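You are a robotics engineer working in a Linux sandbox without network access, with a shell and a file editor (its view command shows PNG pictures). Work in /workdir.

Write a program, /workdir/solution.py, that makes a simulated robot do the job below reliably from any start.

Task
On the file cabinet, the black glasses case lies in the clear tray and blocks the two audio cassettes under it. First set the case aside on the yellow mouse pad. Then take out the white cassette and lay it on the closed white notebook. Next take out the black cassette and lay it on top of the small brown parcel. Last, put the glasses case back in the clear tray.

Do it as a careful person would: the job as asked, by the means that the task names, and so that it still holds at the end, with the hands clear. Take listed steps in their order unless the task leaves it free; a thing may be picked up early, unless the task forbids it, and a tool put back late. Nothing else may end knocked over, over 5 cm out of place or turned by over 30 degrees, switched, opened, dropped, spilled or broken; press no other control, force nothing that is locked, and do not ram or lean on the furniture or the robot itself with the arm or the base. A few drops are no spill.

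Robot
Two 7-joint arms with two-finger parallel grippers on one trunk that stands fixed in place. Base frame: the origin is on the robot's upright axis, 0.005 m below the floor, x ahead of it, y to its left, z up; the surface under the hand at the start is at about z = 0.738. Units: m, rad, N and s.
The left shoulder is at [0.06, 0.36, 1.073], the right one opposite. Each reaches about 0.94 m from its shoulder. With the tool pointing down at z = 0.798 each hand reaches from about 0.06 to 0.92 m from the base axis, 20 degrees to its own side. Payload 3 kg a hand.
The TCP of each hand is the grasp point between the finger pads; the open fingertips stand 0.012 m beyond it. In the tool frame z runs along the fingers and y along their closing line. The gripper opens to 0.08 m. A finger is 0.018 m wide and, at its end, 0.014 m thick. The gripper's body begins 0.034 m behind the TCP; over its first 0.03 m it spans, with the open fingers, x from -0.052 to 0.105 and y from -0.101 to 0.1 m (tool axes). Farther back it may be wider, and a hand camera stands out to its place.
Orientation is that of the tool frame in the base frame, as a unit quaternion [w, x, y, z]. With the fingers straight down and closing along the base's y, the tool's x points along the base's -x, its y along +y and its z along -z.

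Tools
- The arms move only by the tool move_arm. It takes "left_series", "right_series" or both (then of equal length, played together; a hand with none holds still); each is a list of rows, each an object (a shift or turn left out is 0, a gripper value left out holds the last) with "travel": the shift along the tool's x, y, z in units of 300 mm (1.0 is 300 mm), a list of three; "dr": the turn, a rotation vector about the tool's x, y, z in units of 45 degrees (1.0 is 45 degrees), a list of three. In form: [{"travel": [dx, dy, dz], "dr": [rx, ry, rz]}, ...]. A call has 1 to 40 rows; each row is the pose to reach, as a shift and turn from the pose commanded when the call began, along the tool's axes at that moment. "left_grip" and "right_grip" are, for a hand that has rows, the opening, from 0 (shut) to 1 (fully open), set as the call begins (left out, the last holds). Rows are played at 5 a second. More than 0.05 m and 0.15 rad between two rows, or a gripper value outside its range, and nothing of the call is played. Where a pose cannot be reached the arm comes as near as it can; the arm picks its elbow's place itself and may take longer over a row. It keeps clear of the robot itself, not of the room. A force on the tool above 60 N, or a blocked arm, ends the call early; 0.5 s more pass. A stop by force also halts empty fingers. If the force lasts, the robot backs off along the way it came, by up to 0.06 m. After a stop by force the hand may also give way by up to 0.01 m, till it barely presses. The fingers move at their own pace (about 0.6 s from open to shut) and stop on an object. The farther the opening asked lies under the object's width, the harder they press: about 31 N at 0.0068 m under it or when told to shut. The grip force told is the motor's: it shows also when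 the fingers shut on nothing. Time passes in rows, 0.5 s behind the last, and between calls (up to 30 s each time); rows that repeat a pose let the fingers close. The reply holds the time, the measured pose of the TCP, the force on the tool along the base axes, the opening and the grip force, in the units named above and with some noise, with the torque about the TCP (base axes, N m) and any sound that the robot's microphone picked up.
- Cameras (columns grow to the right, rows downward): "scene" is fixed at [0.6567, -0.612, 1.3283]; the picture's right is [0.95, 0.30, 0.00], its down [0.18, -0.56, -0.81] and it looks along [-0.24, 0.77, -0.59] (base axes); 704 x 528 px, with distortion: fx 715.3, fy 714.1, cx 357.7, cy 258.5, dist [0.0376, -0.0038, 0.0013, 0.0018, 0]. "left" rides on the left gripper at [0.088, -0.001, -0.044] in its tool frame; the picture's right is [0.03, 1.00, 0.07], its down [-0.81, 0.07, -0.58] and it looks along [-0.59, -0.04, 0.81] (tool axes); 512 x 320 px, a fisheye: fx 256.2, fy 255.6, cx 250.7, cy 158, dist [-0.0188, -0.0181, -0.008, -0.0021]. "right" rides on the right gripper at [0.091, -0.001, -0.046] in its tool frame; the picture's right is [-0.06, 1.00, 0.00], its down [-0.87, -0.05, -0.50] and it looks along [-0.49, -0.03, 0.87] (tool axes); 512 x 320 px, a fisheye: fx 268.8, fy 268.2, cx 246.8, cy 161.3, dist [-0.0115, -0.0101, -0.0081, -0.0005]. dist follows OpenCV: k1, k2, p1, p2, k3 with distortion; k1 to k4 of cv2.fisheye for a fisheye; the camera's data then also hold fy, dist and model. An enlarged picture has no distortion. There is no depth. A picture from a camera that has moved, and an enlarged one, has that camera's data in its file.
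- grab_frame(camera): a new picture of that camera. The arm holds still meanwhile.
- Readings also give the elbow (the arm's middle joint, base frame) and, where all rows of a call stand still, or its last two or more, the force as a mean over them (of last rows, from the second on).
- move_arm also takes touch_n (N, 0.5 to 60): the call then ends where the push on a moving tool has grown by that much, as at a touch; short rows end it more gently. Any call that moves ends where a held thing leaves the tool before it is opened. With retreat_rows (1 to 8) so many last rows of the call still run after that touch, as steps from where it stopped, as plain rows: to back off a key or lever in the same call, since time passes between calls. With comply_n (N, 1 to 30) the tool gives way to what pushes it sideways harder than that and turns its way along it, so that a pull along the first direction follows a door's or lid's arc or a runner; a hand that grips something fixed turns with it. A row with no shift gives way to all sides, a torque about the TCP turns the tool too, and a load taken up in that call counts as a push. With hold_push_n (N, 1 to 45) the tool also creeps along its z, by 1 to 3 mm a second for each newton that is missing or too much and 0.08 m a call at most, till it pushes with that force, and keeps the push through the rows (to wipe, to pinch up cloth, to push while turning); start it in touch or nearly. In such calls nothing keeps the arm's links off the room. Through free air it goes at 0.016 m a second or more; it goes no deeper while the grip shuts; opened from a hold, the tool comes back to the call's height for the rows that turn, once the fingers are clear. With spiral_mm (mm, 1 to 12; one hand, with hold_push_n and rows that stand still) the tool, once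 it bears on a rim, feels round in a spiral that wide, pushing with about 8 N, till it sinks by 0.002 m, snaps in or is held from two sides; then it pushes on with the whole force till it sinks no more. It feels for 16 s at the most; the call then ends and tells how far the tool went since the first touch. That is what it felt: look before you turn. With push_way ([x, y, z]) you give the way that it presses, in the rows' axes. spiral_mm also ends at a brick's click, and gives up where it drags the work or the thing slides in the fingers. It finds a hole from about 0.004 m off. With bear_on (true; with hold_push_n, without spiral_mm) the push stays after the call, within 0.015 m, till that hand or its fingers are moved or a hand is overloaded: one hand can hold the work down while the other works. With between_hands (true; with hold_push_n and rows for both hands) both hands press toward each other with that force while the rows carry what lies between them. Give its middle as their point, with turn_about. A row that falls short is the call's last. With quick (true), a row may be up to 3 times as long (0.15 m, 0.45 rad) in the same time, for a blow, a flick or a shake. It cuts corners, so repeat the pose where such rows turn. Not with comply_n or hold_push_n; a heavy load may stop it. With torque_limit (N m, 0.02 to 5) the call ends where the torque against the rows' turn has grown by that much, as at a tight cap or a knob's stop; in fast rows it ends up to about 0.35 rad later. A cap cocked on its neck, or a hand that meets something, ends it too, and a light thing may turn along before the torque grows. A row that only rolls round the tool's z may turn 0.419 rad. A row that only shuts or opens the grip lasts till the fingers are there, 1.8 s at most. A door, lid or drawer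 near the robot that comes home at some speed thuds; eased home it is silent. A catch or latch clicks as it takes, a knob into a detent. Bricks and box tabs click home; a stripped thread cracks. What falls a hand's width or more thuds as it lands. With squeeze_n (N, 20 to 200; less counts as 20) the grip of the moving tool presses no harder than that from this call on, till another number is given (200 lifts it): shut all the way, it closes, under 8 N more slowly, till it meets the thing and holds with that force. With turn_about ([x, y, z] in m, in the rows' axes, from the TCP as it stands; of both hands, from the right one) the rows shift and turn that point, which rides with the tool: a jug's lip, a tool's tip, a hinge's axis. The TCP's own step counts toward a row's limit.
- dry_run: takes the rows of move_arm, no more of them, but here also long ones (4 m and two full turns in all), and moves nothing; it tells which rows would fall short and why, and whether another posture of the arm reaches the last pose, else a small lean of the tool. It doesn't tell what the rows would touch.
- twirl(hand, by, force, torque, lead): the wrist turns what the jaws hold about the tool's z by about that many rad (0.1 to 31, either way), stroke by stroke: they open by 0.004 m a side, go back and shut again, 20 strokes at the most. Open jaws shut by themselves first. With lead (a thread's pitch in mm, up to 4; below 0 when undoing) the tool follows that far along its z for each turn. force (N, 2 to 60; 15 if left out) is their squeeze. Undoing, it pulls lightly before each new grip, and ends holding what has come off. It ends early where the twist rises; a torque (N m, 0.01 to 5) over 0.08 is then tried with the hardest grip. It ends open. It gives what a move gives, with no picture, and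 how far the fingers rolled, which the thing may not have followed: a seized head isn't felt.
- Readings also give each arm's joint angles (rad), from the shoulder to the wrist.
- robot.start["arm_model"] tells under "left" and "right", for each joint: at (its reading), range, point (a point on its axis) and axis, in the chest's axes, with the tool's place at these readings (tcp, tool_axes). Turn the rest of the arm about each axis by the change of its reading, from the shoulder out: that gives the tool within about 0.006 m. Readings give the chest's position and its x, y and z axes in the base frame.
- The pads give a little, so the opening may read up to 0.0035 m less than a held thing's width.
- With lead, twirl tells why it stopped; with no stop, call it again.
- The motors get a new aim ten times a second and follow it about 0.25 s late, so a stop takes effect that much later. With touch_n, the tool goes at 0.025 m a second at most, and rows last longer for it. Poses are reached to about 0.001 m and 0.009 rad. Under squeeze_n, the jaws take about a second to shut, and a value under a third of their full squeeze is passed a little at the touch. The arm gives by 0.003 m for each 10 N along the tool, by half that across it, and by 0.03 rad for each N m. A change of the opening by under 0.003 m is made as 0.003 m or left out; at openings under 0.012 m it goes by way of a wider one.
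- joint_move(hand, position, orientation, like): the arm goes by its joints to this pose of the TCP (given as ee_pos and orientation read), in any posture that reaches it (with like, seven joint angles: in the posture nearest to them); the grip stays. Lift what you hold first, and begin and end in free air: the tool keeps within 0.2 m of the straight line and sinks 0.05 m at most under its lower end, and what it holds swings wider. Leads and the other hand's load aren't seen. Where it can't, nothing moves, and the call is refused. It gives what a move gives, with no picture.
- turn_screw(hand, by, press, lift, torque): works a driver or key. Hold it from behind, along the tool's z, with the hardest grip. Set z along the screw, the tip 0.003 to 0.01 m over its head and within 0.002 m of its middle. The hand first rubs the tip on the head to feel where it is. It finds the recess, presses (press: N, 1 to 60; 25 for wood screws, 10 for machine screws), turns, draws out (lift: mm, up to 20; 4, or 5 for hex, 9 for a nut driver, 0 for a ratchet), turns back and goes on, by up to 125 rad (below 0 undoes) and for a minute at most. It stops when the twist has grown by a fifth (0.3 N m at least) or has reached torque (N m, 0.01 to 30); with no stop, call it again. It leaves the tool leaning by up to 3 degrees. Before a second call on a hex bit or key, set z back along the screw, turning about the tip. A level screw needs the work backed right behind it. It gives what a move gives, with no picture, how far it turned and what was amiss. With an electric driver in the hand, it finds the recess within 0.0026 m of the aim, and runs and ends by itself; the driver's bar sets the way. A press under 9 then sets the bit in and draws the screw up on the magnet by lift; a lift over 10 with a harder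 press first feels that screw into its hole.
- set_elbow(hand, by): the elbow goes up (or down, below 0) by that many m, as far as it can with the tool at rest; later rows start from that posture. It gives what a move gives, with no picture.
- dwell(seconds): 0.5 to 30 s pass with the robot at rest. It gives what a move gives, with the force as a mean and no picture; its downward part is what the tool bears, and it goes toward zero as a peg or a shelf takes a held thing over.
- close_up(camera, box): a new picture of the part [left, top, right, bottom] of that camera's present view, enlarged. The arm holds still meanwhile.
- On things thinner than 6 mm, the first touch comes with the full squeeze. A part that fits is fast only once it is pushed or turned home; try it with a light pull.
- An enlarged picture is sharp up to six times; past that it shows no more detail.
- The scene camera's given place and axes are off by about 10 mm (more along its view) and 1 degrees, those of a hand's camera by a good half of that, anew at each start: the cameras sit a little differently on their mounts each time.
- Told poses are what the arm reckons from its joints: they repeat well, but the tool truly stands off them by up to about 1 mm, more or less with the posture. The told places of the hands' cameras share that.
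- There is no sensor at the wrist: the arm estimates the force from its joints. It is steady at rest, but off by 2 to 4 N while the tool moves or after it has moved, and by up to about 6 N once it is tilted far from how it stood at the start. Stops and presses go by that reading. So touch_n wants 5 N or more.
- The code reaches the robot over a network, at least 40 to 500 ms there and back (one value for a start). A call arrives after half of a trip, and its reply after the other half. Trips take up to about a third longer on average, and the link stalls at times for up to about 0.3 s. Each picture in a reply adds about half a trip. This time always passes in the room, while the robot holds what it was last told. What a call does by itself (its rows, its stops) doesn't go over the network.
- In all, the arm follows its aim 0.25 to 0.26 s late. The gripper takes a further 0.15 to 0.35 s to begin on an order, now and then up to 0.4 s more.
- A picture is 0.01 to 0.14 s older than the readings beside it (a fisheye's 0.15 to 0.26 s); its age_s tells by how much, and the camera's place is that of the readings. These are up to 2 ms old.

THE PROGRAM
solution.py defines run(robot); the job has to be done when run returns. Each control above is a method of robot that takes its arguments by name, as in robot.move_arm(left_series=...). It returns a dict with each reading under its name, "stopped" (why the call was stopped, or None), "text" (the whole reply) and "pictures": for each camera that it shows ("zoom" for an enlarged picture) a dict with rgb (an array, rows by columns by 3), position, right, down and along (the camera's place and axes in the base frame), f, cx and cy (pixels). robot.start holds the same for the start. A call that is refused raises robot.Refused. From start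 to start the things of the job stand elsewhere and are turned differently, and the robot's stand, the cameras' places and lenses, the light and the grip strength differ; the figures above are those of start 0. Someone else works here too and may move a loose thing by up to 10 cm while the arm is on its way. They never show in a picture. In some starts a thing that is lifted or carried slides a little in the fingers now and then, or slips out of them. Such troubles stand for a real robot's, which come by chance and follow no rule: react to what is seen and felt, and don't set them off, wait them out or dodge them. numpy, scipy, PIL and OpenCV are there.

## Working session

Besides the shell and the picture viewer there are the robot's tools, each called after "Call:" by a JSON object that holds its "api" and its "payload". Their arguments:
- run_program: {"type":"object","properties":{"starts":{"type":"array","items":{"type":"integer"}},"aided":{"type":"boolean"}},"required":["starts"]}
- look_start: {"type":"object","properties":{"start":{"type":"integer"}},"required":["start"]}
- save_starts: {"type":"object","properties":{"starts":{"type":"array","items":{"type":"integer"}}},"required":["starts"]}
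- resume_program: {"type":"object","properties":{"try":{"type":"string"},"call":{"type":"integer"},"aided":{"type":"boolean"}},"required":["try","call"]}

Start 0 reads:
t: 0.0
left_ee_pos: [0.5271, 0.2713, 1.0196]
left_orientation: [-0.001, 0.0, 1.0, 0.0]
left_force: [0.0, 0.0, 0.0]
left_moment: [0.0, 0.0, 0.0]
left_gripper_width: 0.0802
left_grip_force: 0.1
left_joint angles: [0.091, -0.152, 0.094, 2.384, 0.017, 0.909, 0.173]
left_elbow: [0.093, 0.3491, 1.3981]
right_ee_pos: [0.5001, -0.1407, 0.9908]
right_orientation: [0.001, 0.001, 1.0, 0.0]
right_force: [0.0, 0.0, 0.0]
right_moment: [0.0, 0.0, 0.0]
right_gripper_width: 0.0802
right_grip_force: 0.1
right_joint angles: [0.382, -0.061, 0.079, 2.365, 0.007, 0.836, 0.459]
right_elbow: [0.1161, -0.3309, 1.3931]
chest position: [0.0, 0.0002, 1.073]
chest axes: [[1.0, -0.0001, 0.0], [0.0001, 1.0, 0.0], [0.0, 0.0, 1.0]]
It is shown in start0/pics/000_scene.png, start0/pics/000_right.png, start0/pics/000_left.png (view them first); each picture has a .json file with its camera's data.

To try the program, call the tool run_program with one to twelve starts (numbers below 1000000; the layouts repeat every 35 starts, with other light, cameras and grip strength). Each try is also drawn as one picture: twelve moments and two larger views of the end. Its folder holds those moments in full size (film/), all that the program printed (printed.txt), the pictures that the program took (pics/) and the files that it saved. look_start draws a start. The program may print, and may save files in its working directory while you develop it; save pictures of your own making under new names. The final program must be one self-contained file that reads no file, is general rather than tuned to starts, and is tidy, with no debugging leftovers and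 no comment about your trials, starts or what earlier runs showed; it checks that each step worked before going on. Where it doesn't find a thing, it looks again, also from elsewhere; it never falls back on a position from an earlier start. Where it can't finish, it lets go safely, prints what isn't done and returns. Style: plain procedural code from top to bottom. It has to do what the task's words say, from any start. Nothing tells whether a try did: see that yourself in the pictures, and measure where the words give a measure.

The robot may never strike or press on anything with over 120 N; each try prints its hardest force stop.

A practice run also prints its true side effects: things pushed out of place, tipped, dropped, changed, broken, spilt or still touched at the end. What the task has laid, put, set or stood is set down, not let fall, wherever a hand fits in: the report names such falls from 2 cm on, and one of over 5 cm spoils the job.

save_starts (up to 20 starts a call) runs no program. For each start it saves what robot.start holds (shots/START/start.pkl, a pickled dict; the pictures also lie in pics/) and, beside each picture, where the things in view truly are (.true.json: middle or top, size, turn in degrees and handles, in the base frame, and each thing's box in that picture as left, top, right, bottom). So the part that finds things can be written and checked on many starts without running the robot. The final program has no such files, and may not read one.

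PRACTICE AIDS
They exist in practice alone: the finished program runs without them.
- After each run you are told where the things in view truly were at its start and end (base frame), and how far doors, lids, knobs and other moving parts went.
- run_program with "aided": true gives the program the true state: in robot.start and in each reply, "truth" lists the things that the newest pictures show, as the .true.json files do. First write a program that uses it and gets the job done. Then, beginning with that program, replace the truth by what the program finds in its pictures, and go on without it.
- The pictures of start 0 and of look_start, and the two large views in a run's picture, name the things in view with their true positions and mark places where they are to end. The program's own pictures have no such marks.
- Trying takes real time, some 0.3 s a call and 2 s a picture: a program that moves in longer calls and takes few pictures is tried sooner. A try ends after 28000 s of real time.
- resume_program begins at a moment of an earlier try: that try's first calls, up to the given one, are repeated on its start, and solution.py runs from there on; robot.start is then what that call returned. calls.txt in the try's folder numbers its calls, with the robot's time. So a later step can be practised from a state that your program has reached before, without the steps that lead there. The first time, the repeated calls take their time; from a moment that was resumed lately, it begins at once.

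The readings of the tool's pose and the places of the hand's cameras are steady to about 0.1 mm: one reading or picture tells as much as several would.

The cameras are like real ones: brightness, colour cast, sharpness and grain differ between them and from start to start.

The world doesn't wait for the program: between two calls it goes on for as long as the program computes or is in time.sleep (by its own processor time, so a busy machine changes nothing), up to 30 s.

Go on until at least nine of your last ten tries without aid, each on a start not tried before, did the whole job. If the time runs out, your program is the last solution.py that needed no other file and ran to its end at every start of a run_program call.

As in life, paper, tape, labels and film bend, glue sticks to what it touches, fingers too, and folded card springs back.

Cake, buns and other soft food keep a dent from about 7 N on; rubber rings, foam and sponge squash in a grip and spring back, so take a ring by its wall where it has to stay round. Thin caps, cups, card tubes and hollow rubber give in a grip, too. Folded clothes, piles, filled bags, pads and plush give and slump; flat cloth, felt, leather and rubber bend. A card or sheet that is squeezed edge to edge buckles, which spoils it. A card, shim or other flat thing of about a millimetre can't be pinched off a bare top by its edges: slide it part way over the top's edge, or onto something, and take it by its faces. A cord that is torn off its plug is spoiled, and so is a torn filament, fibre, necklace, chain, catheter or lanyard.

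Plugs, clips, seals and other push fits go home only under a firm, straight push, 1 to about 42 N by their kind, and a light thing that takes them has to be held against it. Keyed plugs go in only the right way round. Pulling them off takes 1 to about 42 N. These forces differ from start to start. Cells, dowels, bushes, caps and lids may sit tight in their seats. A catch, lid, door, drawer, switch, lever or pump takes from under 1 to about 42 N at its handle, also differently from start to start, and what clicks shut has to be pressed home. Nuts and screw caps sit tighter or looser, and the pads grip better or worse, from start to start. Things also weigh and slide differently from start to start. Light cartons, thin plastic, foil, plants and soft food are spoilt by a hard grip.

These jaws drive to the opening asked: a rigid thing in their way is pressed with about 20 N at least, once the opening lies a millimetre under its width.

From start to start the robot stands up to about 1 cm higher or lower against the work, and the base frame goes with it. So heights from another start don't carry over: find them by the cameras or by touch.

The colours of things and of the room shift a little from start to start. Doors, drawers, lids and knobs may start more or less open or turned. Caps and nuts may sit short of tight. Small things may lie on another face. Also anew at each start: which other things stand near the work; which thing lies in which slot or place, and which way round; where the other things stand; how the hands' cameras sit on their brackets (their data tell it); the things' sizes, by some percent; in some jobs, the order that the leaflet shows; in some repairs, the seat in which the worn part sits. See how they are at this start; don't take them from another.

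```bash
cd /workdir; ls -laR . | head -50; cat start0/pics/*.json; nproc; free -g; python3 -c "import cv2, scipy, numpy; print(cv2.__version__, scipy.__version__, numpy.__version__)"; pip list 2>/dev/null
```

```text
.:
total 16
drwxr-xr-x  4 agent agent 4096 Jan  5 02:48 .
drwxr-xr-x 22 root  root  4096 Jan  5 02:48 ..
drwxr-xr-x  2 agent agent 4096 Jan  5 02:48 pics
drwxr-xr-x  3 agent agent 4096 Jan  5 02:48 start0

./pics:
total 8
drwxr-xr-x 2 agent agent 4096 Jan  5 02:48 .
drwxr-xr-x 4 agent agent 4096 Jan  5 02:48 ..

./start0:
total 12
drwxr-xr-x 3 agent agent 4096 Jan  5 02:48 .
drwxr-xr-x 4 agent agent 4096 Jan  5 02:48 ..
drwxr-xr-x 2 agent agent 4096 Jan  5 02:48 pics

./start0/pics:
total 928
drwxr-xr-x 2 agent agent   4096 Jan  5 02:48 .
drwxr-xr-x 3 agent agent   4096 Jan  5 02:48 ..
-rw-r--r-- 1 agent agent    274 Jan  1  1970 000_left.json
-rw-r--r-- 1 agent agent 238046 Jan  1  1970 000_left.png
-rw-r--r-- 1 agent agent    275 Jan  1  1970 000_right.json
-rw-r--r-- 1 agent agent 238443 Jan  1  1970 000_right.png
-rw-r--r-- 1 agent agent    275 Jan  1  1970 000_scene.json
-rw-r--r-- 1 agent agent 442674 Jan  1  1970 000_scene.png
{"position": [0.438, 0.2714, 1.0643], "right": [-0.03, 0.997, -0.0721], "down": [0.8104, 0.0665, 0.5822], "along": [0.5852, -0.0409, -0.8098], "f": 256.2, "cx": 250.7, "cy": 158.0, "fy": 255.6, "dist": [-0.0188, -0.0181, -0.008, -0.0021], "model": "fisheye", "age_s": 0.228}{"position": [0.408, -0.1423, 1.0372], "right": [0.0627, 0.9981, -0.0], "down": [0.8652, -0.0544, 0.4984], "along": [0.4974, -0.0313, -0.867], "f": 268.8, "cx": 246.8, "cy": 161.3, "fy": 268.2, "dist": [-0.0115, -0.0101, -0.0081, -0.0005], "model": "fisheye", "age_s": 0.212}{"position": [0.6567, -0.612, 1.3283], "right": [0.9531, 0.3028, 0.0], "down": [0.1781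, -0.5607, -0.8086], "along": [-0.2448, 0.7707, -0.5883], "f": 715.3, "cx": 357.7, "cy": 258.5, "fy": 714.1, "dist": [0.0376, -0.0038, 0.0013, 0.0018, 0], "model": "radial", "age_s": 0.051}2
               total        used        free      shared  buff/cache   available
Mem:               3           0           3           0           0           3
Swap:              0           0           0
4.12.0 1.16.1 2.3.5
```

View /workdir/start0/pics/000_scene.png

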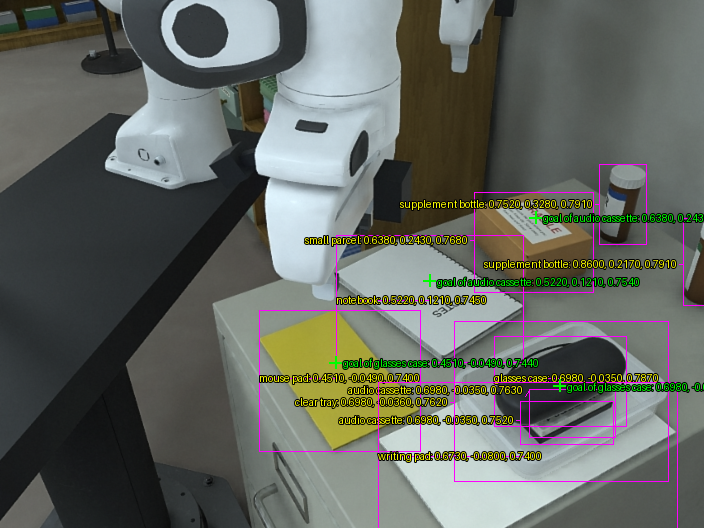

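View /workdir/start0/pics/000_right.png

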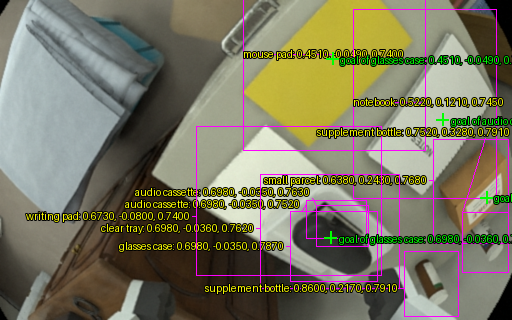

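View /workdir/start0/pics/000_left.png

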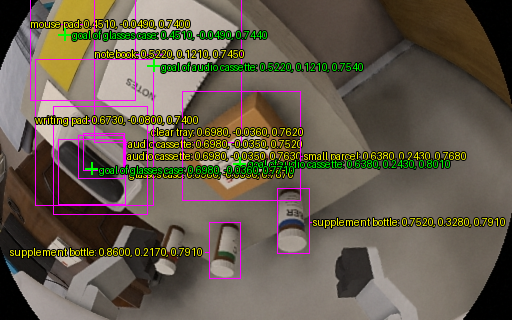

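Call:
{"api": "save_starts", "payload": {"starts": [0,1,2,3,4,5,6,7,8,9,10,11,12,13,14,15,16,17,18,19]}}

```text
shots/0: start.pkl, pics/000_scene.true.json, pics/000_right.true.json, pics/000_left.true.json
shots/1: start.pkl, pics/000_scene.true.json, pics/000_right.true.json, pics/000_left.true.json
shots/2: start.pkl, pics/000_scene.true.json, pics/000_right.true.json, pics/000_left.true.json
shots/3: start.pkl, pics/000_scene.true.json, pics/000_right.true.json, pics/000_left.true.json
shots/4: start.pkl, pics/000_scene.true.json, pics/000_right.true.json, pics/000_left.true.json
shots/5: start.pkl, pics/000_scene.true.json, pics/000_right.true.json, pics/000_left.true.json
shots/6: start.pkl, pics/000_scene.true.json, pics/000_right.true.json, pics/000_left.true.json
shots/7: start.pkl, pics/000_scene.true.json, pics/000_right.true.json, pics/000_left.true.json
shots/8: start.pkl, pics/000_scene.true.json, pics/000_right.true.json, pics/000_left.true.json
shots/9: start.pkl, pics/000_scene.true.json, pics/000_right.true.json, pics/000_left.true.json
shots/10: start.pkl, pics/000_scene.true.json, pics/000_right.true.json, pics/000_left.true.json
shots/11: start.pkl, pics/000_scene.true.json, pics/000_right.true.json, pics/000_left.true.json
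shots/12: start.pkl, pics/000_scene.true.json, pics/000_right.true.json, pics/000_left.true.json
shots/13: start.pkl, pics/000_scene.true.json, pics/000_right.true.json, pics/000_left.true.json
shots/14: start.pkl, pics/000_scene.true.json, pics/000_right.true.json, pics/000_left.true.json
shots/15: start.pkl, pics/000_scene.true.json, pics/000_right.true.json, pics/000_left.true.json
shots/16: start.pkl, pics/000_scene.true.json, pics/000_right.true.json, pics/000_left.true.json
shots/17: start.pkl, pics/000_scene.true.json, pics/000_right.true.json, pics/000_left.true.json
shots/18: start.pkl, pics/000_scene.true.json, pics/000_right.true.json, pics/000_left.true.json
shots/19: start.pkl, pics/000_scene.true.json, pics/000_right.true.json, pics/000_left.true.json
```

```bash
cd /workdir; ls -R shots/0; cat shots/0/pics/000_scene.true.json; echo; python3 -c "
import pickle
d=pickle.load(open('shots/0/start.pkl','rb'))
for k,v in d.items():
    if k=='pictures':
        for c,p in v.items():
            print(c,{a:(b if a!='rgb' else b.shape) for a,b in p.items()})
    else: print(k,repr(v))
"
```

```text
shots/0:
pics
start.pkl

shots/0/pics:
000_left.json
000_left.png
000_left.true.json
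000_right.json
000_right.png
000_right.true.json
000_scene.json
000_scene.png
000_scene.true.json
{"time_s": 0.0, "things": [{"name": "glasses case", "centre": [0.698, -0.035, 0.787], "size": [0.155, 0.062, 0.038], "yaw": -133.0, "tilt": 0, "foot_top_z": [0.768, 0.807], "box": [494, 336, 626, 426]}, {"name": "mouse pad", "centre": [0.451, -0.049, 0.74], "size": [0.195, 0.107, 0.003], "yaw": -43.0, "tilt": 0, "foot_top_z": [0.738, 0.741], "box": [259, 310, 420, 451]}, {"name": "audio cassette", "centre": [0.698, -0.035, 0.763], "size": [0.1, 0.064, 0.011], "yaw": -133.0, "tilt": 0, "foot_top_z": [0.757, 0.768], "box": [529, 389, 615, 437]}, {"name": "notebook", "centre": [0.522, 0.121, 0.745], "size": [0.146, 0.208, 0.013], "yaw": -124.0, "tilt": 0, "foot_top_z": [0.738, 0.751], "box": [336, 235, 523, 362]}, {"name": "audio cassette", "centre": [0.698, -0.035, 0.752], "size": [0.1, 0.064, 0.011], "yaw": -133.0, "tilt": 0, "foot_top_z": [0.746, 0.757], "box": [520, 401, 613, 444]}, {"name": "small parcel", "centre": [0.638, 0.243, 0.768], "size": [0.13, 0.1, 0.06], "yaw": -50.0, "tilt": 0, "foot_top_z": [0.738, 0.798], "box": [474, 192, 593, 292]}, {"name": "clear tray", "centre": [0.698, -0.036, 0.762], "size": [0.127, 0.185, 0.039], "yaw": -43.0, "tilt": 0, "foot_top_z": [0.742, 0.781], "box": [454, 321, 668, 481]}, {"name": "writing pad", "centre": [0.673, -0.08, 0.74], "size": [0.146, 0.273, 0.004], "yaw": -43.0, "tilt": 0, "foot_top_z": [0.738, 0.742], "box": [378, 382, 677, 533]}, {"name": "supplement bottle", "centre": [0.752, 0.328, 0.791], "size": [0.044, 0.044, 0.106], "yaw": -123.0, "tilt": 0, "foot_top_z": [0.738, 0.844], "box": [599, 164, 646, 244]}, {"name": "supplement bottle", "centre": [0.86, 0.217, 0.791], "size": [0.044, 0.044, 0.106], "yaw": 170.0, "tilt":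 0, "foot_top_z": [0.738, 0.844], "box": [683, 218, 725, 305]}]}
stopped None
text 't: 0.0\nleft_ee_pos: [0.5271, 0.2713, 1.0196]\nleft_orientation: [-0.001, 0.0, 1.0, 0.0]\nleft_force: [0.0, 0.0, 0.0]\nleft_moment: [0.0, 0.0, 0.0]\nleft_gripper_width: 0.0802\nleft_grip_force: 0.1\nleft_joint angles: [0.091, -0.152, 0.094, 2.384, 0.017, 0.909, 0.173]\nleft_elbow: [0.093, 0.3491, 1.3981]\nright_ee_pos: [0.5001, -0.1407, 0.9908]\nright_orientation: [0.001, 0.001, 1.0, 0.0]\nright_force: [0.0, 0.0, 0.0]\nright_moment: [0.0, 0.0, 0.0]\nright_gripper_width: 0.0802\nright_grip_force: 0.1\nright_joint angles: [0.382, -0.061, 0.079, 2.365, 0.007, 0.836, 0.459]\nright_elbow: [0.1161, -0.3309, 1.3931]\nchest position: [0.0, 0.0002, 1.073]\nchest axes: [[1.0, -0.0001, 0.0], [0.0001, 1.0, 0.0], [0.0, 0.0, 1.0]]'
t 0.0
left_ee_pos [0.5271, 0.2713, 1.0196]
left_orientation [-0.001, 0.0, 1.0, 0.0]
left_force [0.0, 0.0, 0.0]
left_moment [0.0, 0.0, 0.0]
left_gripper_width 0.0802
left_grip_force 0.1
left_joint angles [0.091, -0.152, 0.094, 2.384, 0.017, 0.909, 0.173]
left_elbow [0.093, 0.3491, 1.3981]
right_ee_pos [0.5001, -0.1407, 0.9908]
right_orientation [0.001, 0.001, 1.0, 0.0]
right_force [0.0, 0.0, 0.0]
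right_moment [0.0, 0.0, 0.0]
right_gripper_width 0.0802
right_grip_force 0.1
right_joint angles [0.382, -0.061, 0.079, 2.365, 0.007, 0.836, 0.459]
right_elbow [0.1161, -0.3309, 1.3931]
chest position [0.0, 0.0002, 1.073]
chest axes [[1.0, -0.0001, 0.0], [0.0001, 1.0, 0.0], [0.0, 0.0, 1.0]]
scene {'position': array([ 0.6567, -0.612 ,  1.3283]), 'right': array([0.9531, 0.3028, 0.    ]), 'down': array([ 0.1781, -0.5607, -0.8086]), 'along': array([-0.2448,  0.7707, -0.5883]), 'f': 715.3, 'cx': 357.7, 'cy': 258.5, 'fy': 714.1, 'dist': array([ 0.0376, -0.0038,  0.0013,  0.0018,  0.    ]), 'model': 'radial', 'age_s': 0.051, 'rgb': (528, 704, 3)}
right {'position': array([ 0.408 , -0.1423,  1.0372]), 'right': array([ 0.0627,  0.9981, -0.    ]), 'down': array([ 0.8652, -0.0544,  0.4984]), 'along': array([ 0.4974, -0.0313, -0.867 ]), 'f': 268.8, 'cx': 246.8, 'cy': 161.3, 'fy': 268.2, 'dist': array([-0.0115, -0.0101, -0.0081, -0.0005]), 'model': 'fisheye', 'age_s': 0.212, 'rgb': (320, 512, 3)}
left {'position': array([0.438 , 0.2714, 1.0643]), 'right': array([-0.03  ,  0.997 , -0.0721]), 'down': array([0.8104, 0.0665, 0.5822]), 'along': array([ 0.5852, -0.0409, -0.8098]), 'f': 256.2, 'cx': 250.7, 'cy': 158.0, 'fy': 255.6, 'dist': array([-0.0188, -0.0181, -0.008 , -0.0021]), 'model': 'fisheye', 'age_s': 0.228, 'rgb': (320, 512, 3)}
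arm_model {'left': {'at': [0.09128, -0.15132, 0.09442, 2.38377, 0.01833, 0.90967, 0.17349], 'range': [[-2.86234, 2.86234], [-1.72788, 1.72788], [-2.86234, 2.86234], [0.10472, 3.03687], [-2.86234, 2.86234], [-0.57596, 3.12414], [-3.64774, 2.07694]], 'point': [[0.06, 0.36, 0.0], [0.06, 0.36, 0.0], [0.0126, 0.3643, 0.3124], [0.0927, 0.3492, 0.3248], [0.4407, 0.2866, 0.1537], [0.4407, 0.2866, 0.1537], [0.5272, 0.2714, 0.0466]], 'axis': [[0.0, 0.0, -1.0], [0.0912, 0.9958, 0.0], [0.1501, -0.0138, -0.9886], [0.1837, 0.9829, 0.0142], [-0.7768, 0.1363, 0.6148], [0.1726, 0.985, -0.0002], [0.0011, 0.0, 1.0]], 'slides': [False, False, False, False, False, False, False], 'tcp': [0.5271, 0.2714, -0.0534], 'tool_axes': [[-1.0, 0.0, 0.0011], [0.0, 1.0, 0.0], [-0.0011, 0.0, -1.0]]}, 'right': {'at': [0.38293, -0.06161, 0.07889, 2.36544, 0.00663, 0.83619, 0.45832], 'range': [[-2.86234, 2.86234], [-1.72788, 1.72788], [-2.86234, 2.86234], [0.10472, 3.03687], [-2.86234, 2.86234], [-0.57596, 3.12414], [-3.64774, 2.07694]], 'point': [[0.06, -0.36, 0.0], [0.06, -0.36, 0.0], [0.042, -0.3673, 0.3154], [0.1157, -0.3305, 0.3205], [0.421, -0.1797, 0.1247], [0.421, -0.1797, 0.1247], [0.5, -0.1408, 0.0178]], 'axis': [[0.0, 0.0, 1.0], [-0.3737, 0.9276, 0.0], [-0.057, -0.023, 0.9981], [-0.4455, 0.8953, -0.0048], [0.6666, 0.3281, -0.6693], [-0.4415, 0.8972, 0.0001], [0.0011, 0.0007, -1.0]], 'slides': [False, False, False, False, False, False, False], 'tcp': [0.5002, -0.1407, -0.0822], 'tool_axes': [[-1.0, 0.0011, -0.0011], [0.0011, 1.0, 0.0007], [0.0011, 0.0007, -1.0]]}}
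```

```bash
cd /workdir; mkdir -p dev tmp; cat > dev/mont.py <<'E'
import cv2, numpy as np, sys
def mont(ims, cols, out, labels=None, scale=1.0):
    ims=[cv2.imread(i) if isinstance(i,str) else i for i in ims]
    ims=[cv2.resize(i,None,fx=scale,fy=scale,interpolation=cv2.INTER_AREA if scale<1 else cv2.INTER_CUBIC) if scale!=1 else i.copy() for i in ims]
    h=max(i.shape[0] for i in ims); w=max(i.shape[1] for i in ims)
    rows=(len(ims)+cols-1)//cols
    M=np.zeros((rows*h,cols*w,3),np.uint8)
    for k,i in enumerate(ims):
        if i.ndim==2: i=cv2.cvtColor(i,cv2.COLOR_GRAY2BGR)
        if labels: cv2.putText(i,str(labels[k]),(5,20),cv2.FONT_HERSHEY_SIMPLEX,0.7,(0,0,255),2)
        M[k//cols*h:k//cols*h+i.shape[0],k%cols*w:k%cols*w+i.shape[1]]=i
    cv2.imwrite(out,M)
E
python3 -c "
import sys; sys.path.insert(0,'dev')
from mont import *
mont([f'shots/{i}/pics/000_scene.png' for i in range(0,9)],3,'tmp/a.png',list(range(0,9)),0.9)
mont([f'shots/{i}/pics/000_scene.png' for i in range(9,20)],4,'tmp/b.png',list(range(9,20)),0.7)
"
```

```text
(no output)
```

View /workdir/tmp/a.png

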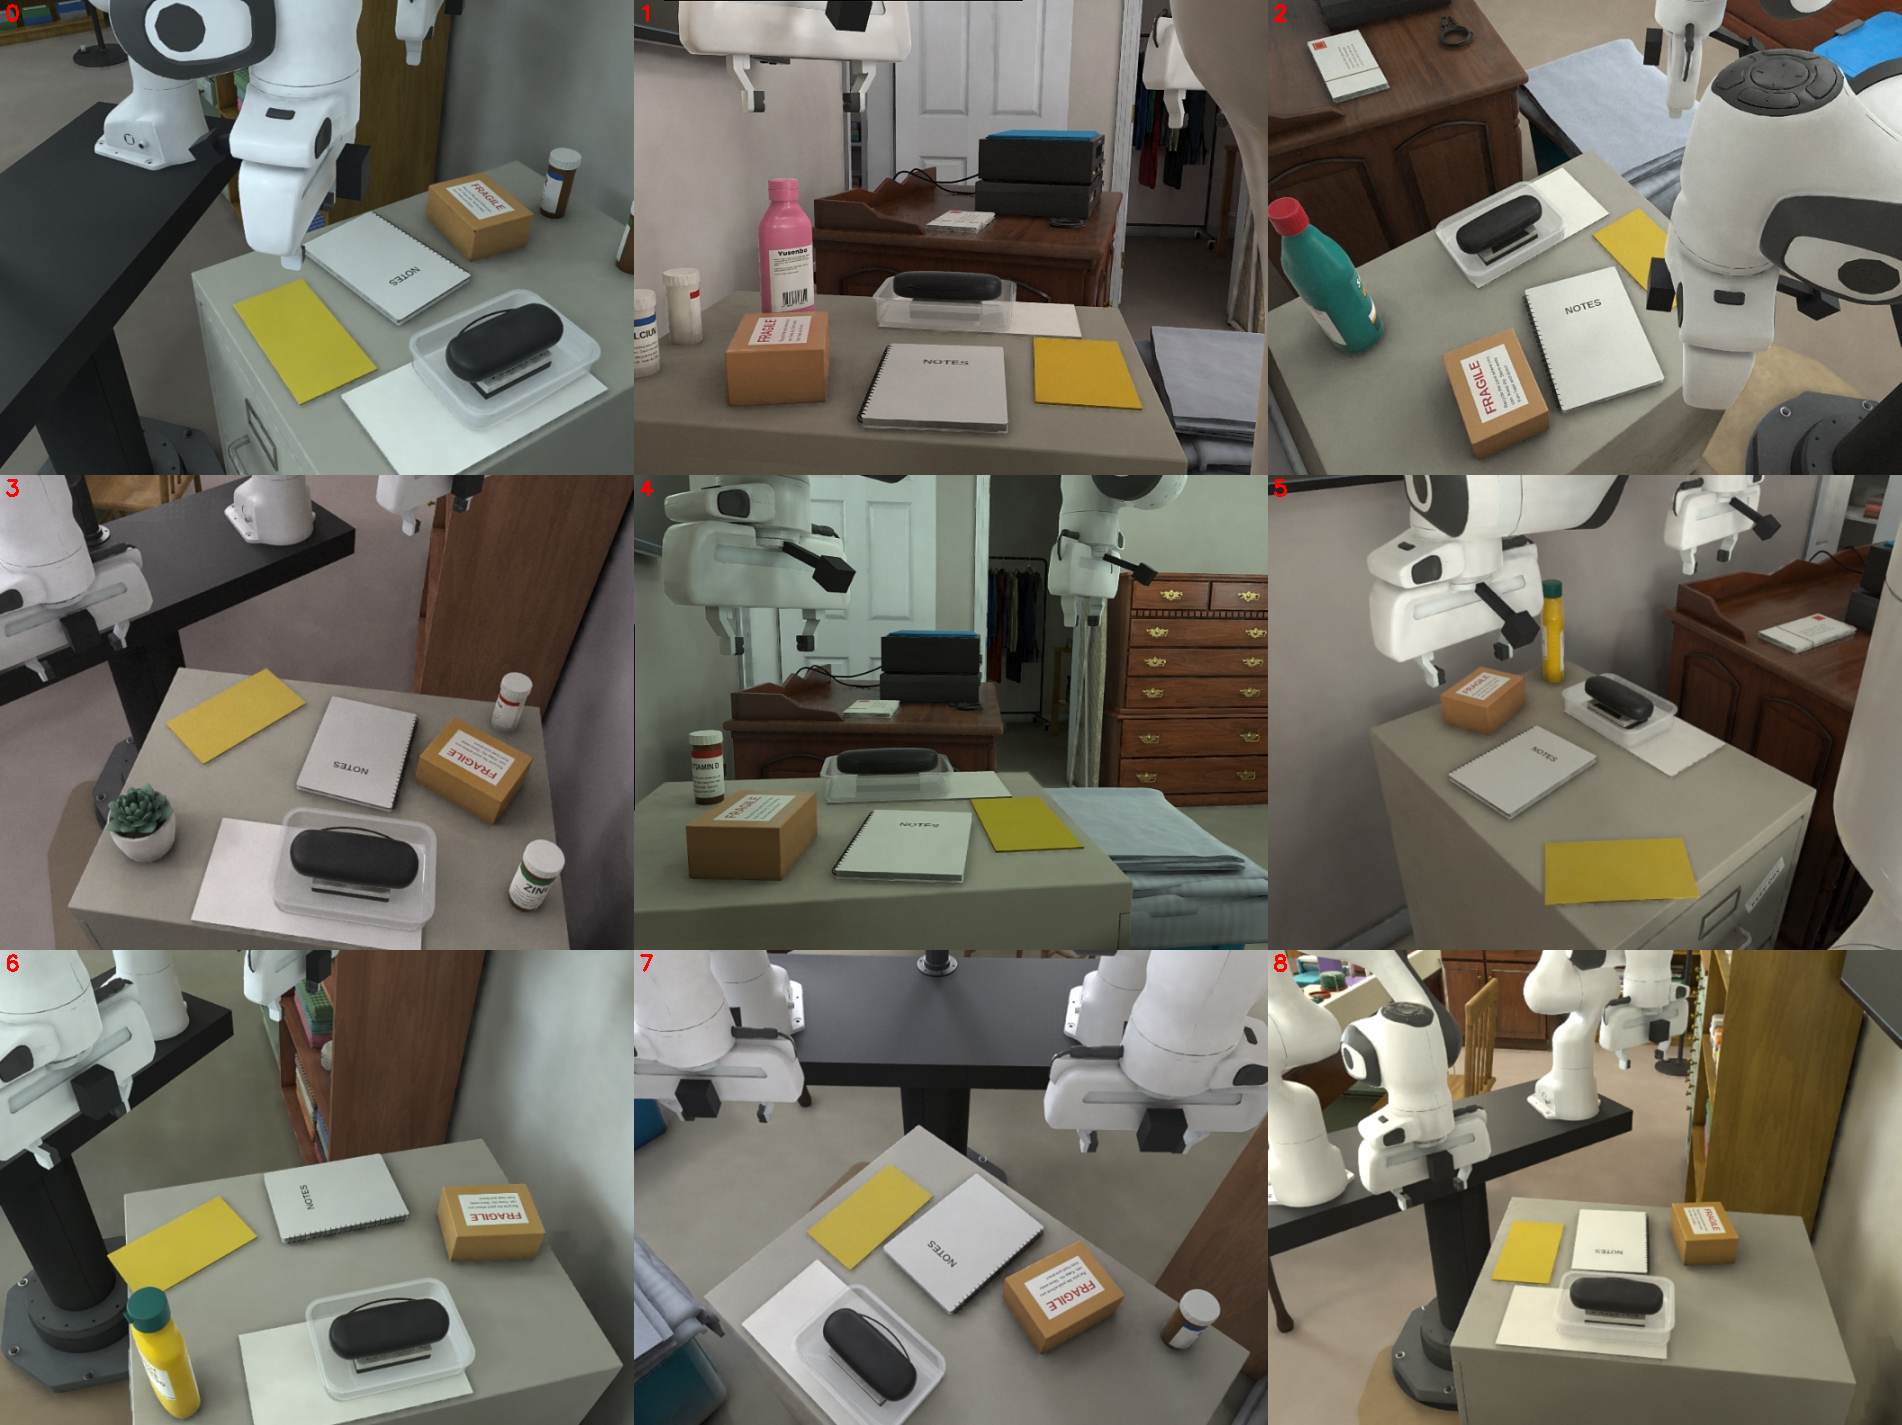

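View /workdir/tmp/b.png

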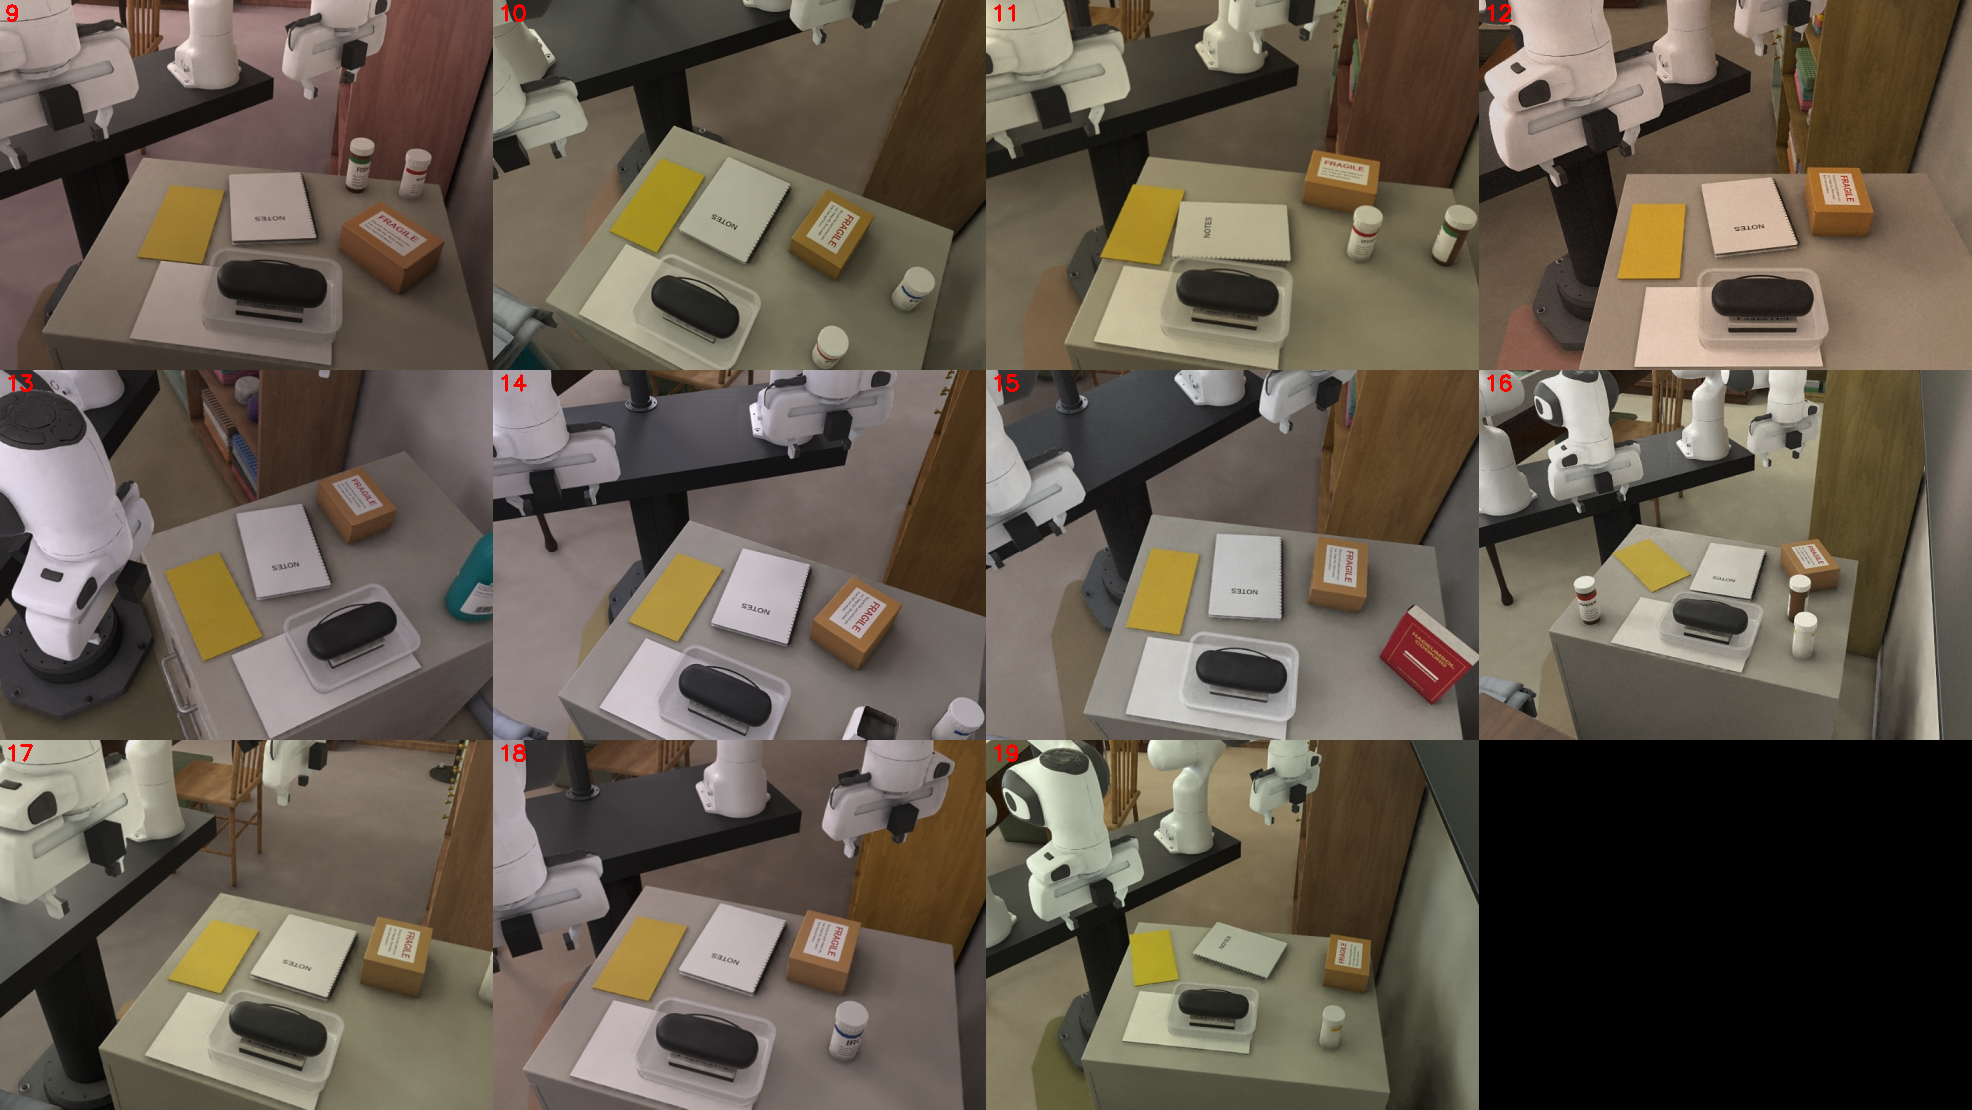

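```bash
cd /workdir; python3 -c "
import json,pickle
for i in range(20):
    d=pickle.load(open(f'shots/{i}/start.pkl','rb'))
    print('==',i,d['left_ee_pos'],d['right_ee_pos'],d['pictures']['scene']['position'],d['pictures']['scene']['along'])
    seen={}
    for c in ['scene','left','right']:
        for t in json.load(open(f'shots/{i}/pics/000_{c}.true.json'))['things']:
            seen.setdefault((t['name'],tuple(t['centre'])),[t,''])[1]+=c[0]
    for k,(t,c) in sorted(seen.items()):
        print('  ',t['name'].ljust(18),t['centre'],t['size'],t['yaw'],t['tilt'],t['foot_top_z'],c)
"
```

```text
== 0 [0.5271, 0.2713, 1.0196] [0.5001, -0.1407, 0.9908] [ 0.6567 -0.612   1.3283] [-0.2448  0.7707 -0.5883]
   audio cassette     [0.698, -0.035, 0.752] [0.1, 0.064, 0.011] -133.0 0 [0.746, 0.757] slr
   audio cassette     [0.698, -0.035, 0.763] [0.1, 0.064, 0.011] -133.0 0 [0.757, 0.768] slr
   clear tray         [0.698, -0.036, 0.762] [0.127, 0.185, 0.039] -43.0 0 [0.742, 0.781] slr
   glasses case       [0.698, -0.035, 0.787] [0.155, 0.062, 0.038] -133.0 0 [0.768, 0.807] slr
   mouse pad          [0.451, -0.049, 0.74] [0.195, 0.107, 0.003] -43.0 0 [0.738, 0.741] slr
   notebook           [0.522, 0.121, 0.745] [0.146, 0.208, 0.013] -124.0 0 [0.738, 0.751] slr
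   small parcel       [0.638, 0.243, 0.768] [0.13, 0.1, 0.06] -50.0 0 [0.738, 0.798] slr
   supplement bottle  [0.752, 0.328, 0.791] [0.044, 0.044, 0.106] -123.0 0 [0.738, 0.844] slr
   supplement bottle  [0.86, 0.217, 0.791] [0.044, 0.044, 0.106] 170.0 0 [0.738, 0.844] slr
   writing pad        [0.673, -0.08, 0.74] [0.146, 0.273, 0.004] -43.0 0 [0.738, 0.742] slr
== 1 [0.546, 0.3974, 1.0392] [0.5168, -0.1242, 1.0201] [-0.0433  0.6364  1.0426] [ 0.8244 -0.5227 -0.2172]
   audio cassette     [0.748, 0.109, 0.741] [0.1, 0.064, 0.011] -130.0 0 [0.736, 0.747] slr
   audio cassette     [0.748, 0.109, 0.752] [0.1, 0.064, 0.011] -130.0 0 [0.747, 0.758] slr
   clear tray         [0.748, 0.109, 0.752] [0.13, 0.19, 0.04] -40.0 0 [0.732, 0.772] slr
   conditioner bottle [0.849, 0.314, 0.825] [0.076, 0.044, 0.195] 97.0 0 [0.728, 0.922] slrTraceback (most recent call last):
  File "<string>", line 11, in <module>
    print('  ',t['name'].ljust(18),t['centre'],t['size'],t['yaw'],t['tilt'],t['foot_top_z'],c)
                                               ~^^^^^^^^
KeyError: 'size'
```

```bash
cd /workdir; cat > dev/truth.py <<'E'
import json,pickle
def things(i):
    seen={}
    for c in ['scene','left','right']:
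        for t in json.load(open(f'/workdir/shots/{i}/pics/000_{c}.true.json'))['things']:
            seen.setdefault((t['name'],tuple(t.get('centre',t.get('top',[])))),t)
    return [t for k,t in sorted(seen.items())]
E
python3 -c "
import sys; sys.path.insert(0,'dev')
from truth import *
main=['audio cassette','clear tray','glasses case','mouse pad','notebook','small parcel','writing pad']
for n in ['clear tray','glasses case','mouse pad','notebook','small parcel']:
    print('==',n)
    for i in range(20):
        for t in things(i):
            if t['name']==n: print(i,t['centre'][:2],t['size'],t['yaw'],t['foot_top_z'])
print('others')
for i in range(20):
    for t in things(i):
        if t['name'] not in main and t['name']!='supplement bottle': print(i,t['name'],t.get('centre'),t.get('size')) if 'size' in t else print(i,t)
"
```

```text
== clear tray
0 [0.698, -0.036] [0.127, 0.185, 0.039] -43.0 [0.742, 0.781]
1 [0.748, 0.109] [0.13, 0.19, 0.04] -40.0 [0.732, 0.772]
2 [0.802, -0.098] [0.122, 0.178, 0.037] -47.0 [0.734, 0.771]
3 [0.827, -0.071] [0.133, 0.195, 0.041] -47.0 [0.735, 0.776]
4 [0.746, -0.166] [0.132, 0.194, 0.041] -48.0 [0.727, 0.768]
5 [0.674, -0.169] [0.126, 0.184, 0.039] -94.0 [0.745, 0.784]
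6 [0.861, -0.056] [0.128, 0.187, 0.039] -43.0 [0.742, 0.781]
7 [0.753, -0.064] [0.121, 0.177, 0.037] -41.0 [0.733, 0.77]
8 [0.771, -0.091] [0.127, 0.185, 0.039] -45.0 [0.731, 0.77]
9 [0.756, -0.025] [0.133, 0.195, 0.041] -47.0 [0.732, 0.773]
10 [0.815, -0.184] [0.129, 0.188, 0.04] -50.0 [0.736, 0.775]
11 [0.761, -0.08] [0.127, 0.185, 0.039] -39.0 [0.741, 0.78]
12 [0.786, -0.059] [0.122, 0.178, 0.037] -40.0 [0.739, 0.777]
13 [0.795, -0.114] [0.128, 0.188, 0.04] -47.0 [0.74, 0.779]
14 [0.762, 0.013] [0.123, 0.18, 0.038] -39.0 [0.729, 0.767]
15 [0.751, -0.177] [0.126, 0.184, 0.039] -50.0 [0.742, 0.781]
16 [0.869, -0.102] [0.133, 0.195, 0.041] -48.0 [0.74, 0.781]
17 [0.652, -0.182] [0.123, 0.18, 0.038] -85.0 [0.743, 0.781]
18 [0.72, -0.014] [0.125, 0.182, 0.038] -41.0 [0.735, 0.773]
19 [0.702, -0.095] [0.127, 0.185, 0.039] -49.0 [0.746, 0.785]
== glasses case
0 [0.698, -0.035] [0.155, 0.062, 0.038] -133.0 [0.768, 0.807]
1 [0.748, 0.109] [0.158, 0.064, 0.039] -130.0 [0.757, 0.797]
2 [0.804, -0.096] [0.149, 0.06, 0.037] -137.0 [0.759, 0.797]
3 [0.826, -0.072] [0.163, 0.065, 0.041] -137.0 [0.76, 0.803]
4 [0.745, -0.167] [0.162, 0.065, 0.04] -138.0 [0.753, 0.794]
5 [0.676, -0.169] [0.154, 0.062, 0.038] 176.0 [0.77, 0.81]
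6 [0.861, -0.055] [0.156, 0.063, 0.039] -133.0 [0.767, 0.807]
7 [0.754, -0.06] [0.148, 0.059, 0.037] -131.0 [0.759, 0.796]
8 [0.772, -0.089] [0.155, 0.062, 0.039] -135.0 [0.757, 0.796]
9 [0.755, -0.026] [0.163, 0.065, 0.041] -137.0 [0.757, 0.8]
10 [0.816, -0.184] [0.157, 0.063, 0.039] -140.0 [0.761, 0.801]
11 [0.762, -0.078] [0.155, 0.062, 0.039] -129.0 [0.767, 0.806]
12 [0.788, -0.056] [0.149, 0.06, 0.037] -130.0 [0.765, 0.802]
13 [0.795, -0.114] [0.157, 0.063, 0.039] -137.0 [0.765, 0.805]
14 [0.763, 0.015] [0.151, 0.06, 0.037] -129.0 [0.754, 0.792]
15 [0.752, -0.175] [0.154, 0.062, 0.038] -140.0 [0.768, 0.807]
16 [0.868, -0.103] [0.163, 0.065, 0.041] -138.0 [0.765, 0.807]
17 [0.654, -0.181] [0.15, 0.06, 0.037] -175.0 [0.768, 0.806]
18 [0.721, -0.012] [0.152, 0.061, 0.038] -131.0 [0.761, 0.799]
19 [0.703, -0.094] [0.155, 0.062, 0.039] -139.0 [0.772, 0.811]
== mouse pad
0 [0.451, -0.049] [0.195, 0.107, 0.003] -43.0 [0.738, 0.741]
1 [0.502, 0.081] [0.2, 0.11, 0.003] -40.0 [0.728, 0.731]
2 [0.557, -0.095] [0.187, 0.103, 0.003] -47.0 [0.73, 0.733]
3 [0.479, -0.029] [0.205, 0.113, 0.003] -88.0 [0.731, 0.734]
4 [0.498, -0.159] [0.204, 0.112, 0.003] -48.0 [0.723, 0.726]
5 [0.422, 0.114] [0.194, 0.107, 0.003] 48.0 [0.741, 0.744]
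6 [0.524, -0.075] [0.197, 0.108, 0.003] 72.0 [0.738, 0.741]
7 [0.508, -0.086] [0.186, 0.102, 0.003] -41.0 [0.729, 0.732]
8 [0.524, -0.098] [0.195, 0.107, 0.003] -45.0 [0.727, 0.73]
9 [0.507, -0.024] [0.205, 0.113, 0.003] -47.0 [0.728, 0.731]
10 [0.569, -0.167] [0.198, 0.109, 0.003] -50.0 [0.732, 0.735]
11 [0.516, -0.112] [0.195, 0.107, 0.003] -39.0 [0.737, 0.74]
12 [0.542, -0.086] [0.187, 0.103, 0.003] -40.0 [0.735, 0.738]
13 [0.547, -0.112] [0.198, 0.109, 0.003] -47.0 [0.736, 0.739]
14 [0.518, -0.018] [0.19, 0.104, 0.003] -39.0 [0.725, 0.728]
15 [0.505, -0.163] [0.194, 0.107, 0.003] -50.0 [0.738, 0.741]
16 [0.57, -0.109] [0.205, 0.113, 0.003] 6.0 [0.736, 0.739]
17 [0.46, -0.028] [0.189, 0.104, 0.003] -85.0 [0.739, 0.742]
18 [0.474, -0.035] [0.192, 0.105, 0.003] -41.0 [0.731, 0.734]
19 [0.442, -0.076] [0.195, 0.107, 0.003] 150.0 [0.742, 0.745]
== notebook
0 [0.522, 0.121] [0.146, 0.208, 0.013] -124.0 [0.738, 0.751]
1 [0.549, 0.252] [0.147, 0.205, 0.013] -127.0 [0.728, 0.74]
2 [0.644, 0.063] [0.155, 0.202, 0.013] -155.0 [0.73, 0.743]
3 [0.668, 0.078] [0.15, 0.194, 0.012] -145.0 [0.731, 0.743]
4 [0.572, -0.005] [0.144, 0.201, 0.012] -150.0 [0.723, 0.735]
5 [0.679, 0.058] [0.149, 0.197, 0.013] -177.0 [0.741, 0.754]
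6 [0.661, 0.136] [0.15, 0.204, 0.013] 138.0 [0.738, 0.75]
7 [0.556, 0.066] [0.155, 0.208, 0.012] -135.0 [0.729, 0.742]
8 [0.603, 0.046] [0.146, 0.204, 0.013] -132.0 [0.727, 0.74]
9 [0.576, 0.127] [0.154, 0.198, 0.013] -125.0 [0.728, 0.741]
10 [0.65, -0.028] [0.154, 0.2, 0.013] -143.0 [0.732, 0.745]
11 [0.623, 0.012] [0.144, 0.203, 0.013] 148.0 [0.737, 0.75]
12 [0.604, 0.083] [0.152, 0.194, 0.012] -121.0 [0.735, 0.748]
13 [0.633, 0.042] [0.143, 0.202, 0.013] -150.0 [0.736, 0.748]
14 [0.562, 0.143] [0.149, 0.195, 0.012] -123.0 [0.725, 0.737]
15 [0.593, -0.014] [0.146, 0.202, 0.013] -134.0 [0.738, 0.751]
16 [0.707, 0.048] [0.155, 0.203, 0.012] -135.0 [0.736, 0.748]
17 [0.618, 0.042] [0.149, 0.196, 0.012] -178.0 [0.739, 0.751]
18 [0.53, 0.129] [0.145, 0.195, 0.013] -137.0 [0.731, 0.744]
19 [0.578, 0.102] [0.148, 0.205, 0.013] 112.0 [0.742, 0.755]
== small parcel
0 [0.638, 0.243] [0.13, 0.1, 0.06] -50.0 [0.738, 0.798]
1 [0.659, 0.39] [0.13, 0.1, 0.06] -25.0 [0.728, 0.788]
2 [0.756, 0.176] [0.13, 0.1, 0.06] -59.0 [0.73, 0.79]
3 [0.812, 0.17] [0.13, 0.1, 0.06] -166.0 [0.731, 0.791]
4 [0.7, 0.118] [0.13, 0.1, 0.06] -59.0 [0.723, 0.783]
5 [0.867, -0.009] [0.13, 0.1, 0.06] -71.0 [0.741, 0.801]
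6 [0.893, 0.202] [0.13, 0.1, 0.06] -143.0 [0.738, 0.798]
7 [0.659, 0.201] [0.13, 0.1, 0.06] -60.0 [0.729, 0.789]
8 [0.715, 0.182] [0.13, 0.1, 0.06] -33.0 [0.727, 0.787]
9 [0.799, 0.196] [0.13, 0.1, 0.06] 0.0 [0.728, 0.788]
10 [0.788, 0.101] [0.13, 0.1, 0.06] -60.0 [0.732, 0.792]
11 [0.63, 0.252] [0.13, 0.1, 0.06] 44.0 [0.737, 0.797]
12 [0.702, 0.216] [0.13, 0.1, 0.06] -41.0 [0.735, 0.795]
13 [0.742, 0.177] [0.13, 0.1, 0.06] -47.0 [0.736, 0.796]
14 [0.678, 0.274] [0.13, 0.1, 0.06] -55.0 [0.725, 0.785]
15 [0.72, 0.112] [0.13, 0.1, 0.06] -52.0 [0.738, 0.798]
16 [0.818, 0.206] [0.13, 0.1, 0.06] -17.0 [0.736, 0.796]
17 [0.773, 0.082] [0.13, 0.1, 0.06] -86.0 [0.739, 0.799]
18 [0.627, 0.255] [0.13, 0.1, 0.06] -46.0 [0.731, 0.791]
19 [0.805, 0.248] [0.13, 0.1, 0.06] 124.0 [0.742, 0.802]
others
1 conditioner bottle [0.849, 0.314, 0.825] [0.076, 0.044, 0.195]
1 {'name': 'conditioner bottle flip lid', 'centre': [0.849, 0.314, 0.928], 'handles': [[0.871, 0.316, 0.924]], 'moves': 'turns', 'axis': [0.12, -0.99, 0.0], 'pivot': [0.828, 0.311, 0.923], 'now': -0.0, 'shut_open': [0.0, 150.0], 'box': [149, 198, 183, 211]}
3 succulent [0.61, -0.257, 0.784] [0.084, 0.084, 0.105]
5 junior shampoo bottle [0.89, -0.206, 0.838] [0.076, 0.044, 0.195]
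5 {'name': 'junior shampoo bottle flip lid', 'centre': [0.89, -0.206, 0.941], 'handles': [[0.905, -0.19, 0.937]], 'moves': 'turns', 'axis': [0.73, -0.68, 0.0], 'pivot': [0.876, -0.221, 0.937], 'now': -0.0, 'shut_open': [0.0, 150.0], 'box': [304, 115, 327, 129]}
6 junior shampoo bottle [0.674, -0.257, 0.835] [0.076, 0.044, 0.195]
6 {'name': 'junior shampoo bottle flip lid', 'centre': [0.674, -0.257, 0.938], 'handles': [[0.667, -0.278, 0.934]], 'moves': 'turns', 'axis': [-0.95, 0.3, 0.0], 'pivot': [0.68, -0.237, 0.933], 'now': -0.0, 'shut_open': [0.0, 150.0], 'box': [137, 374, 188, 417]}
13 lid [0.985, 0.031, 0.988] [0.036, 0.036, 0.028]
```

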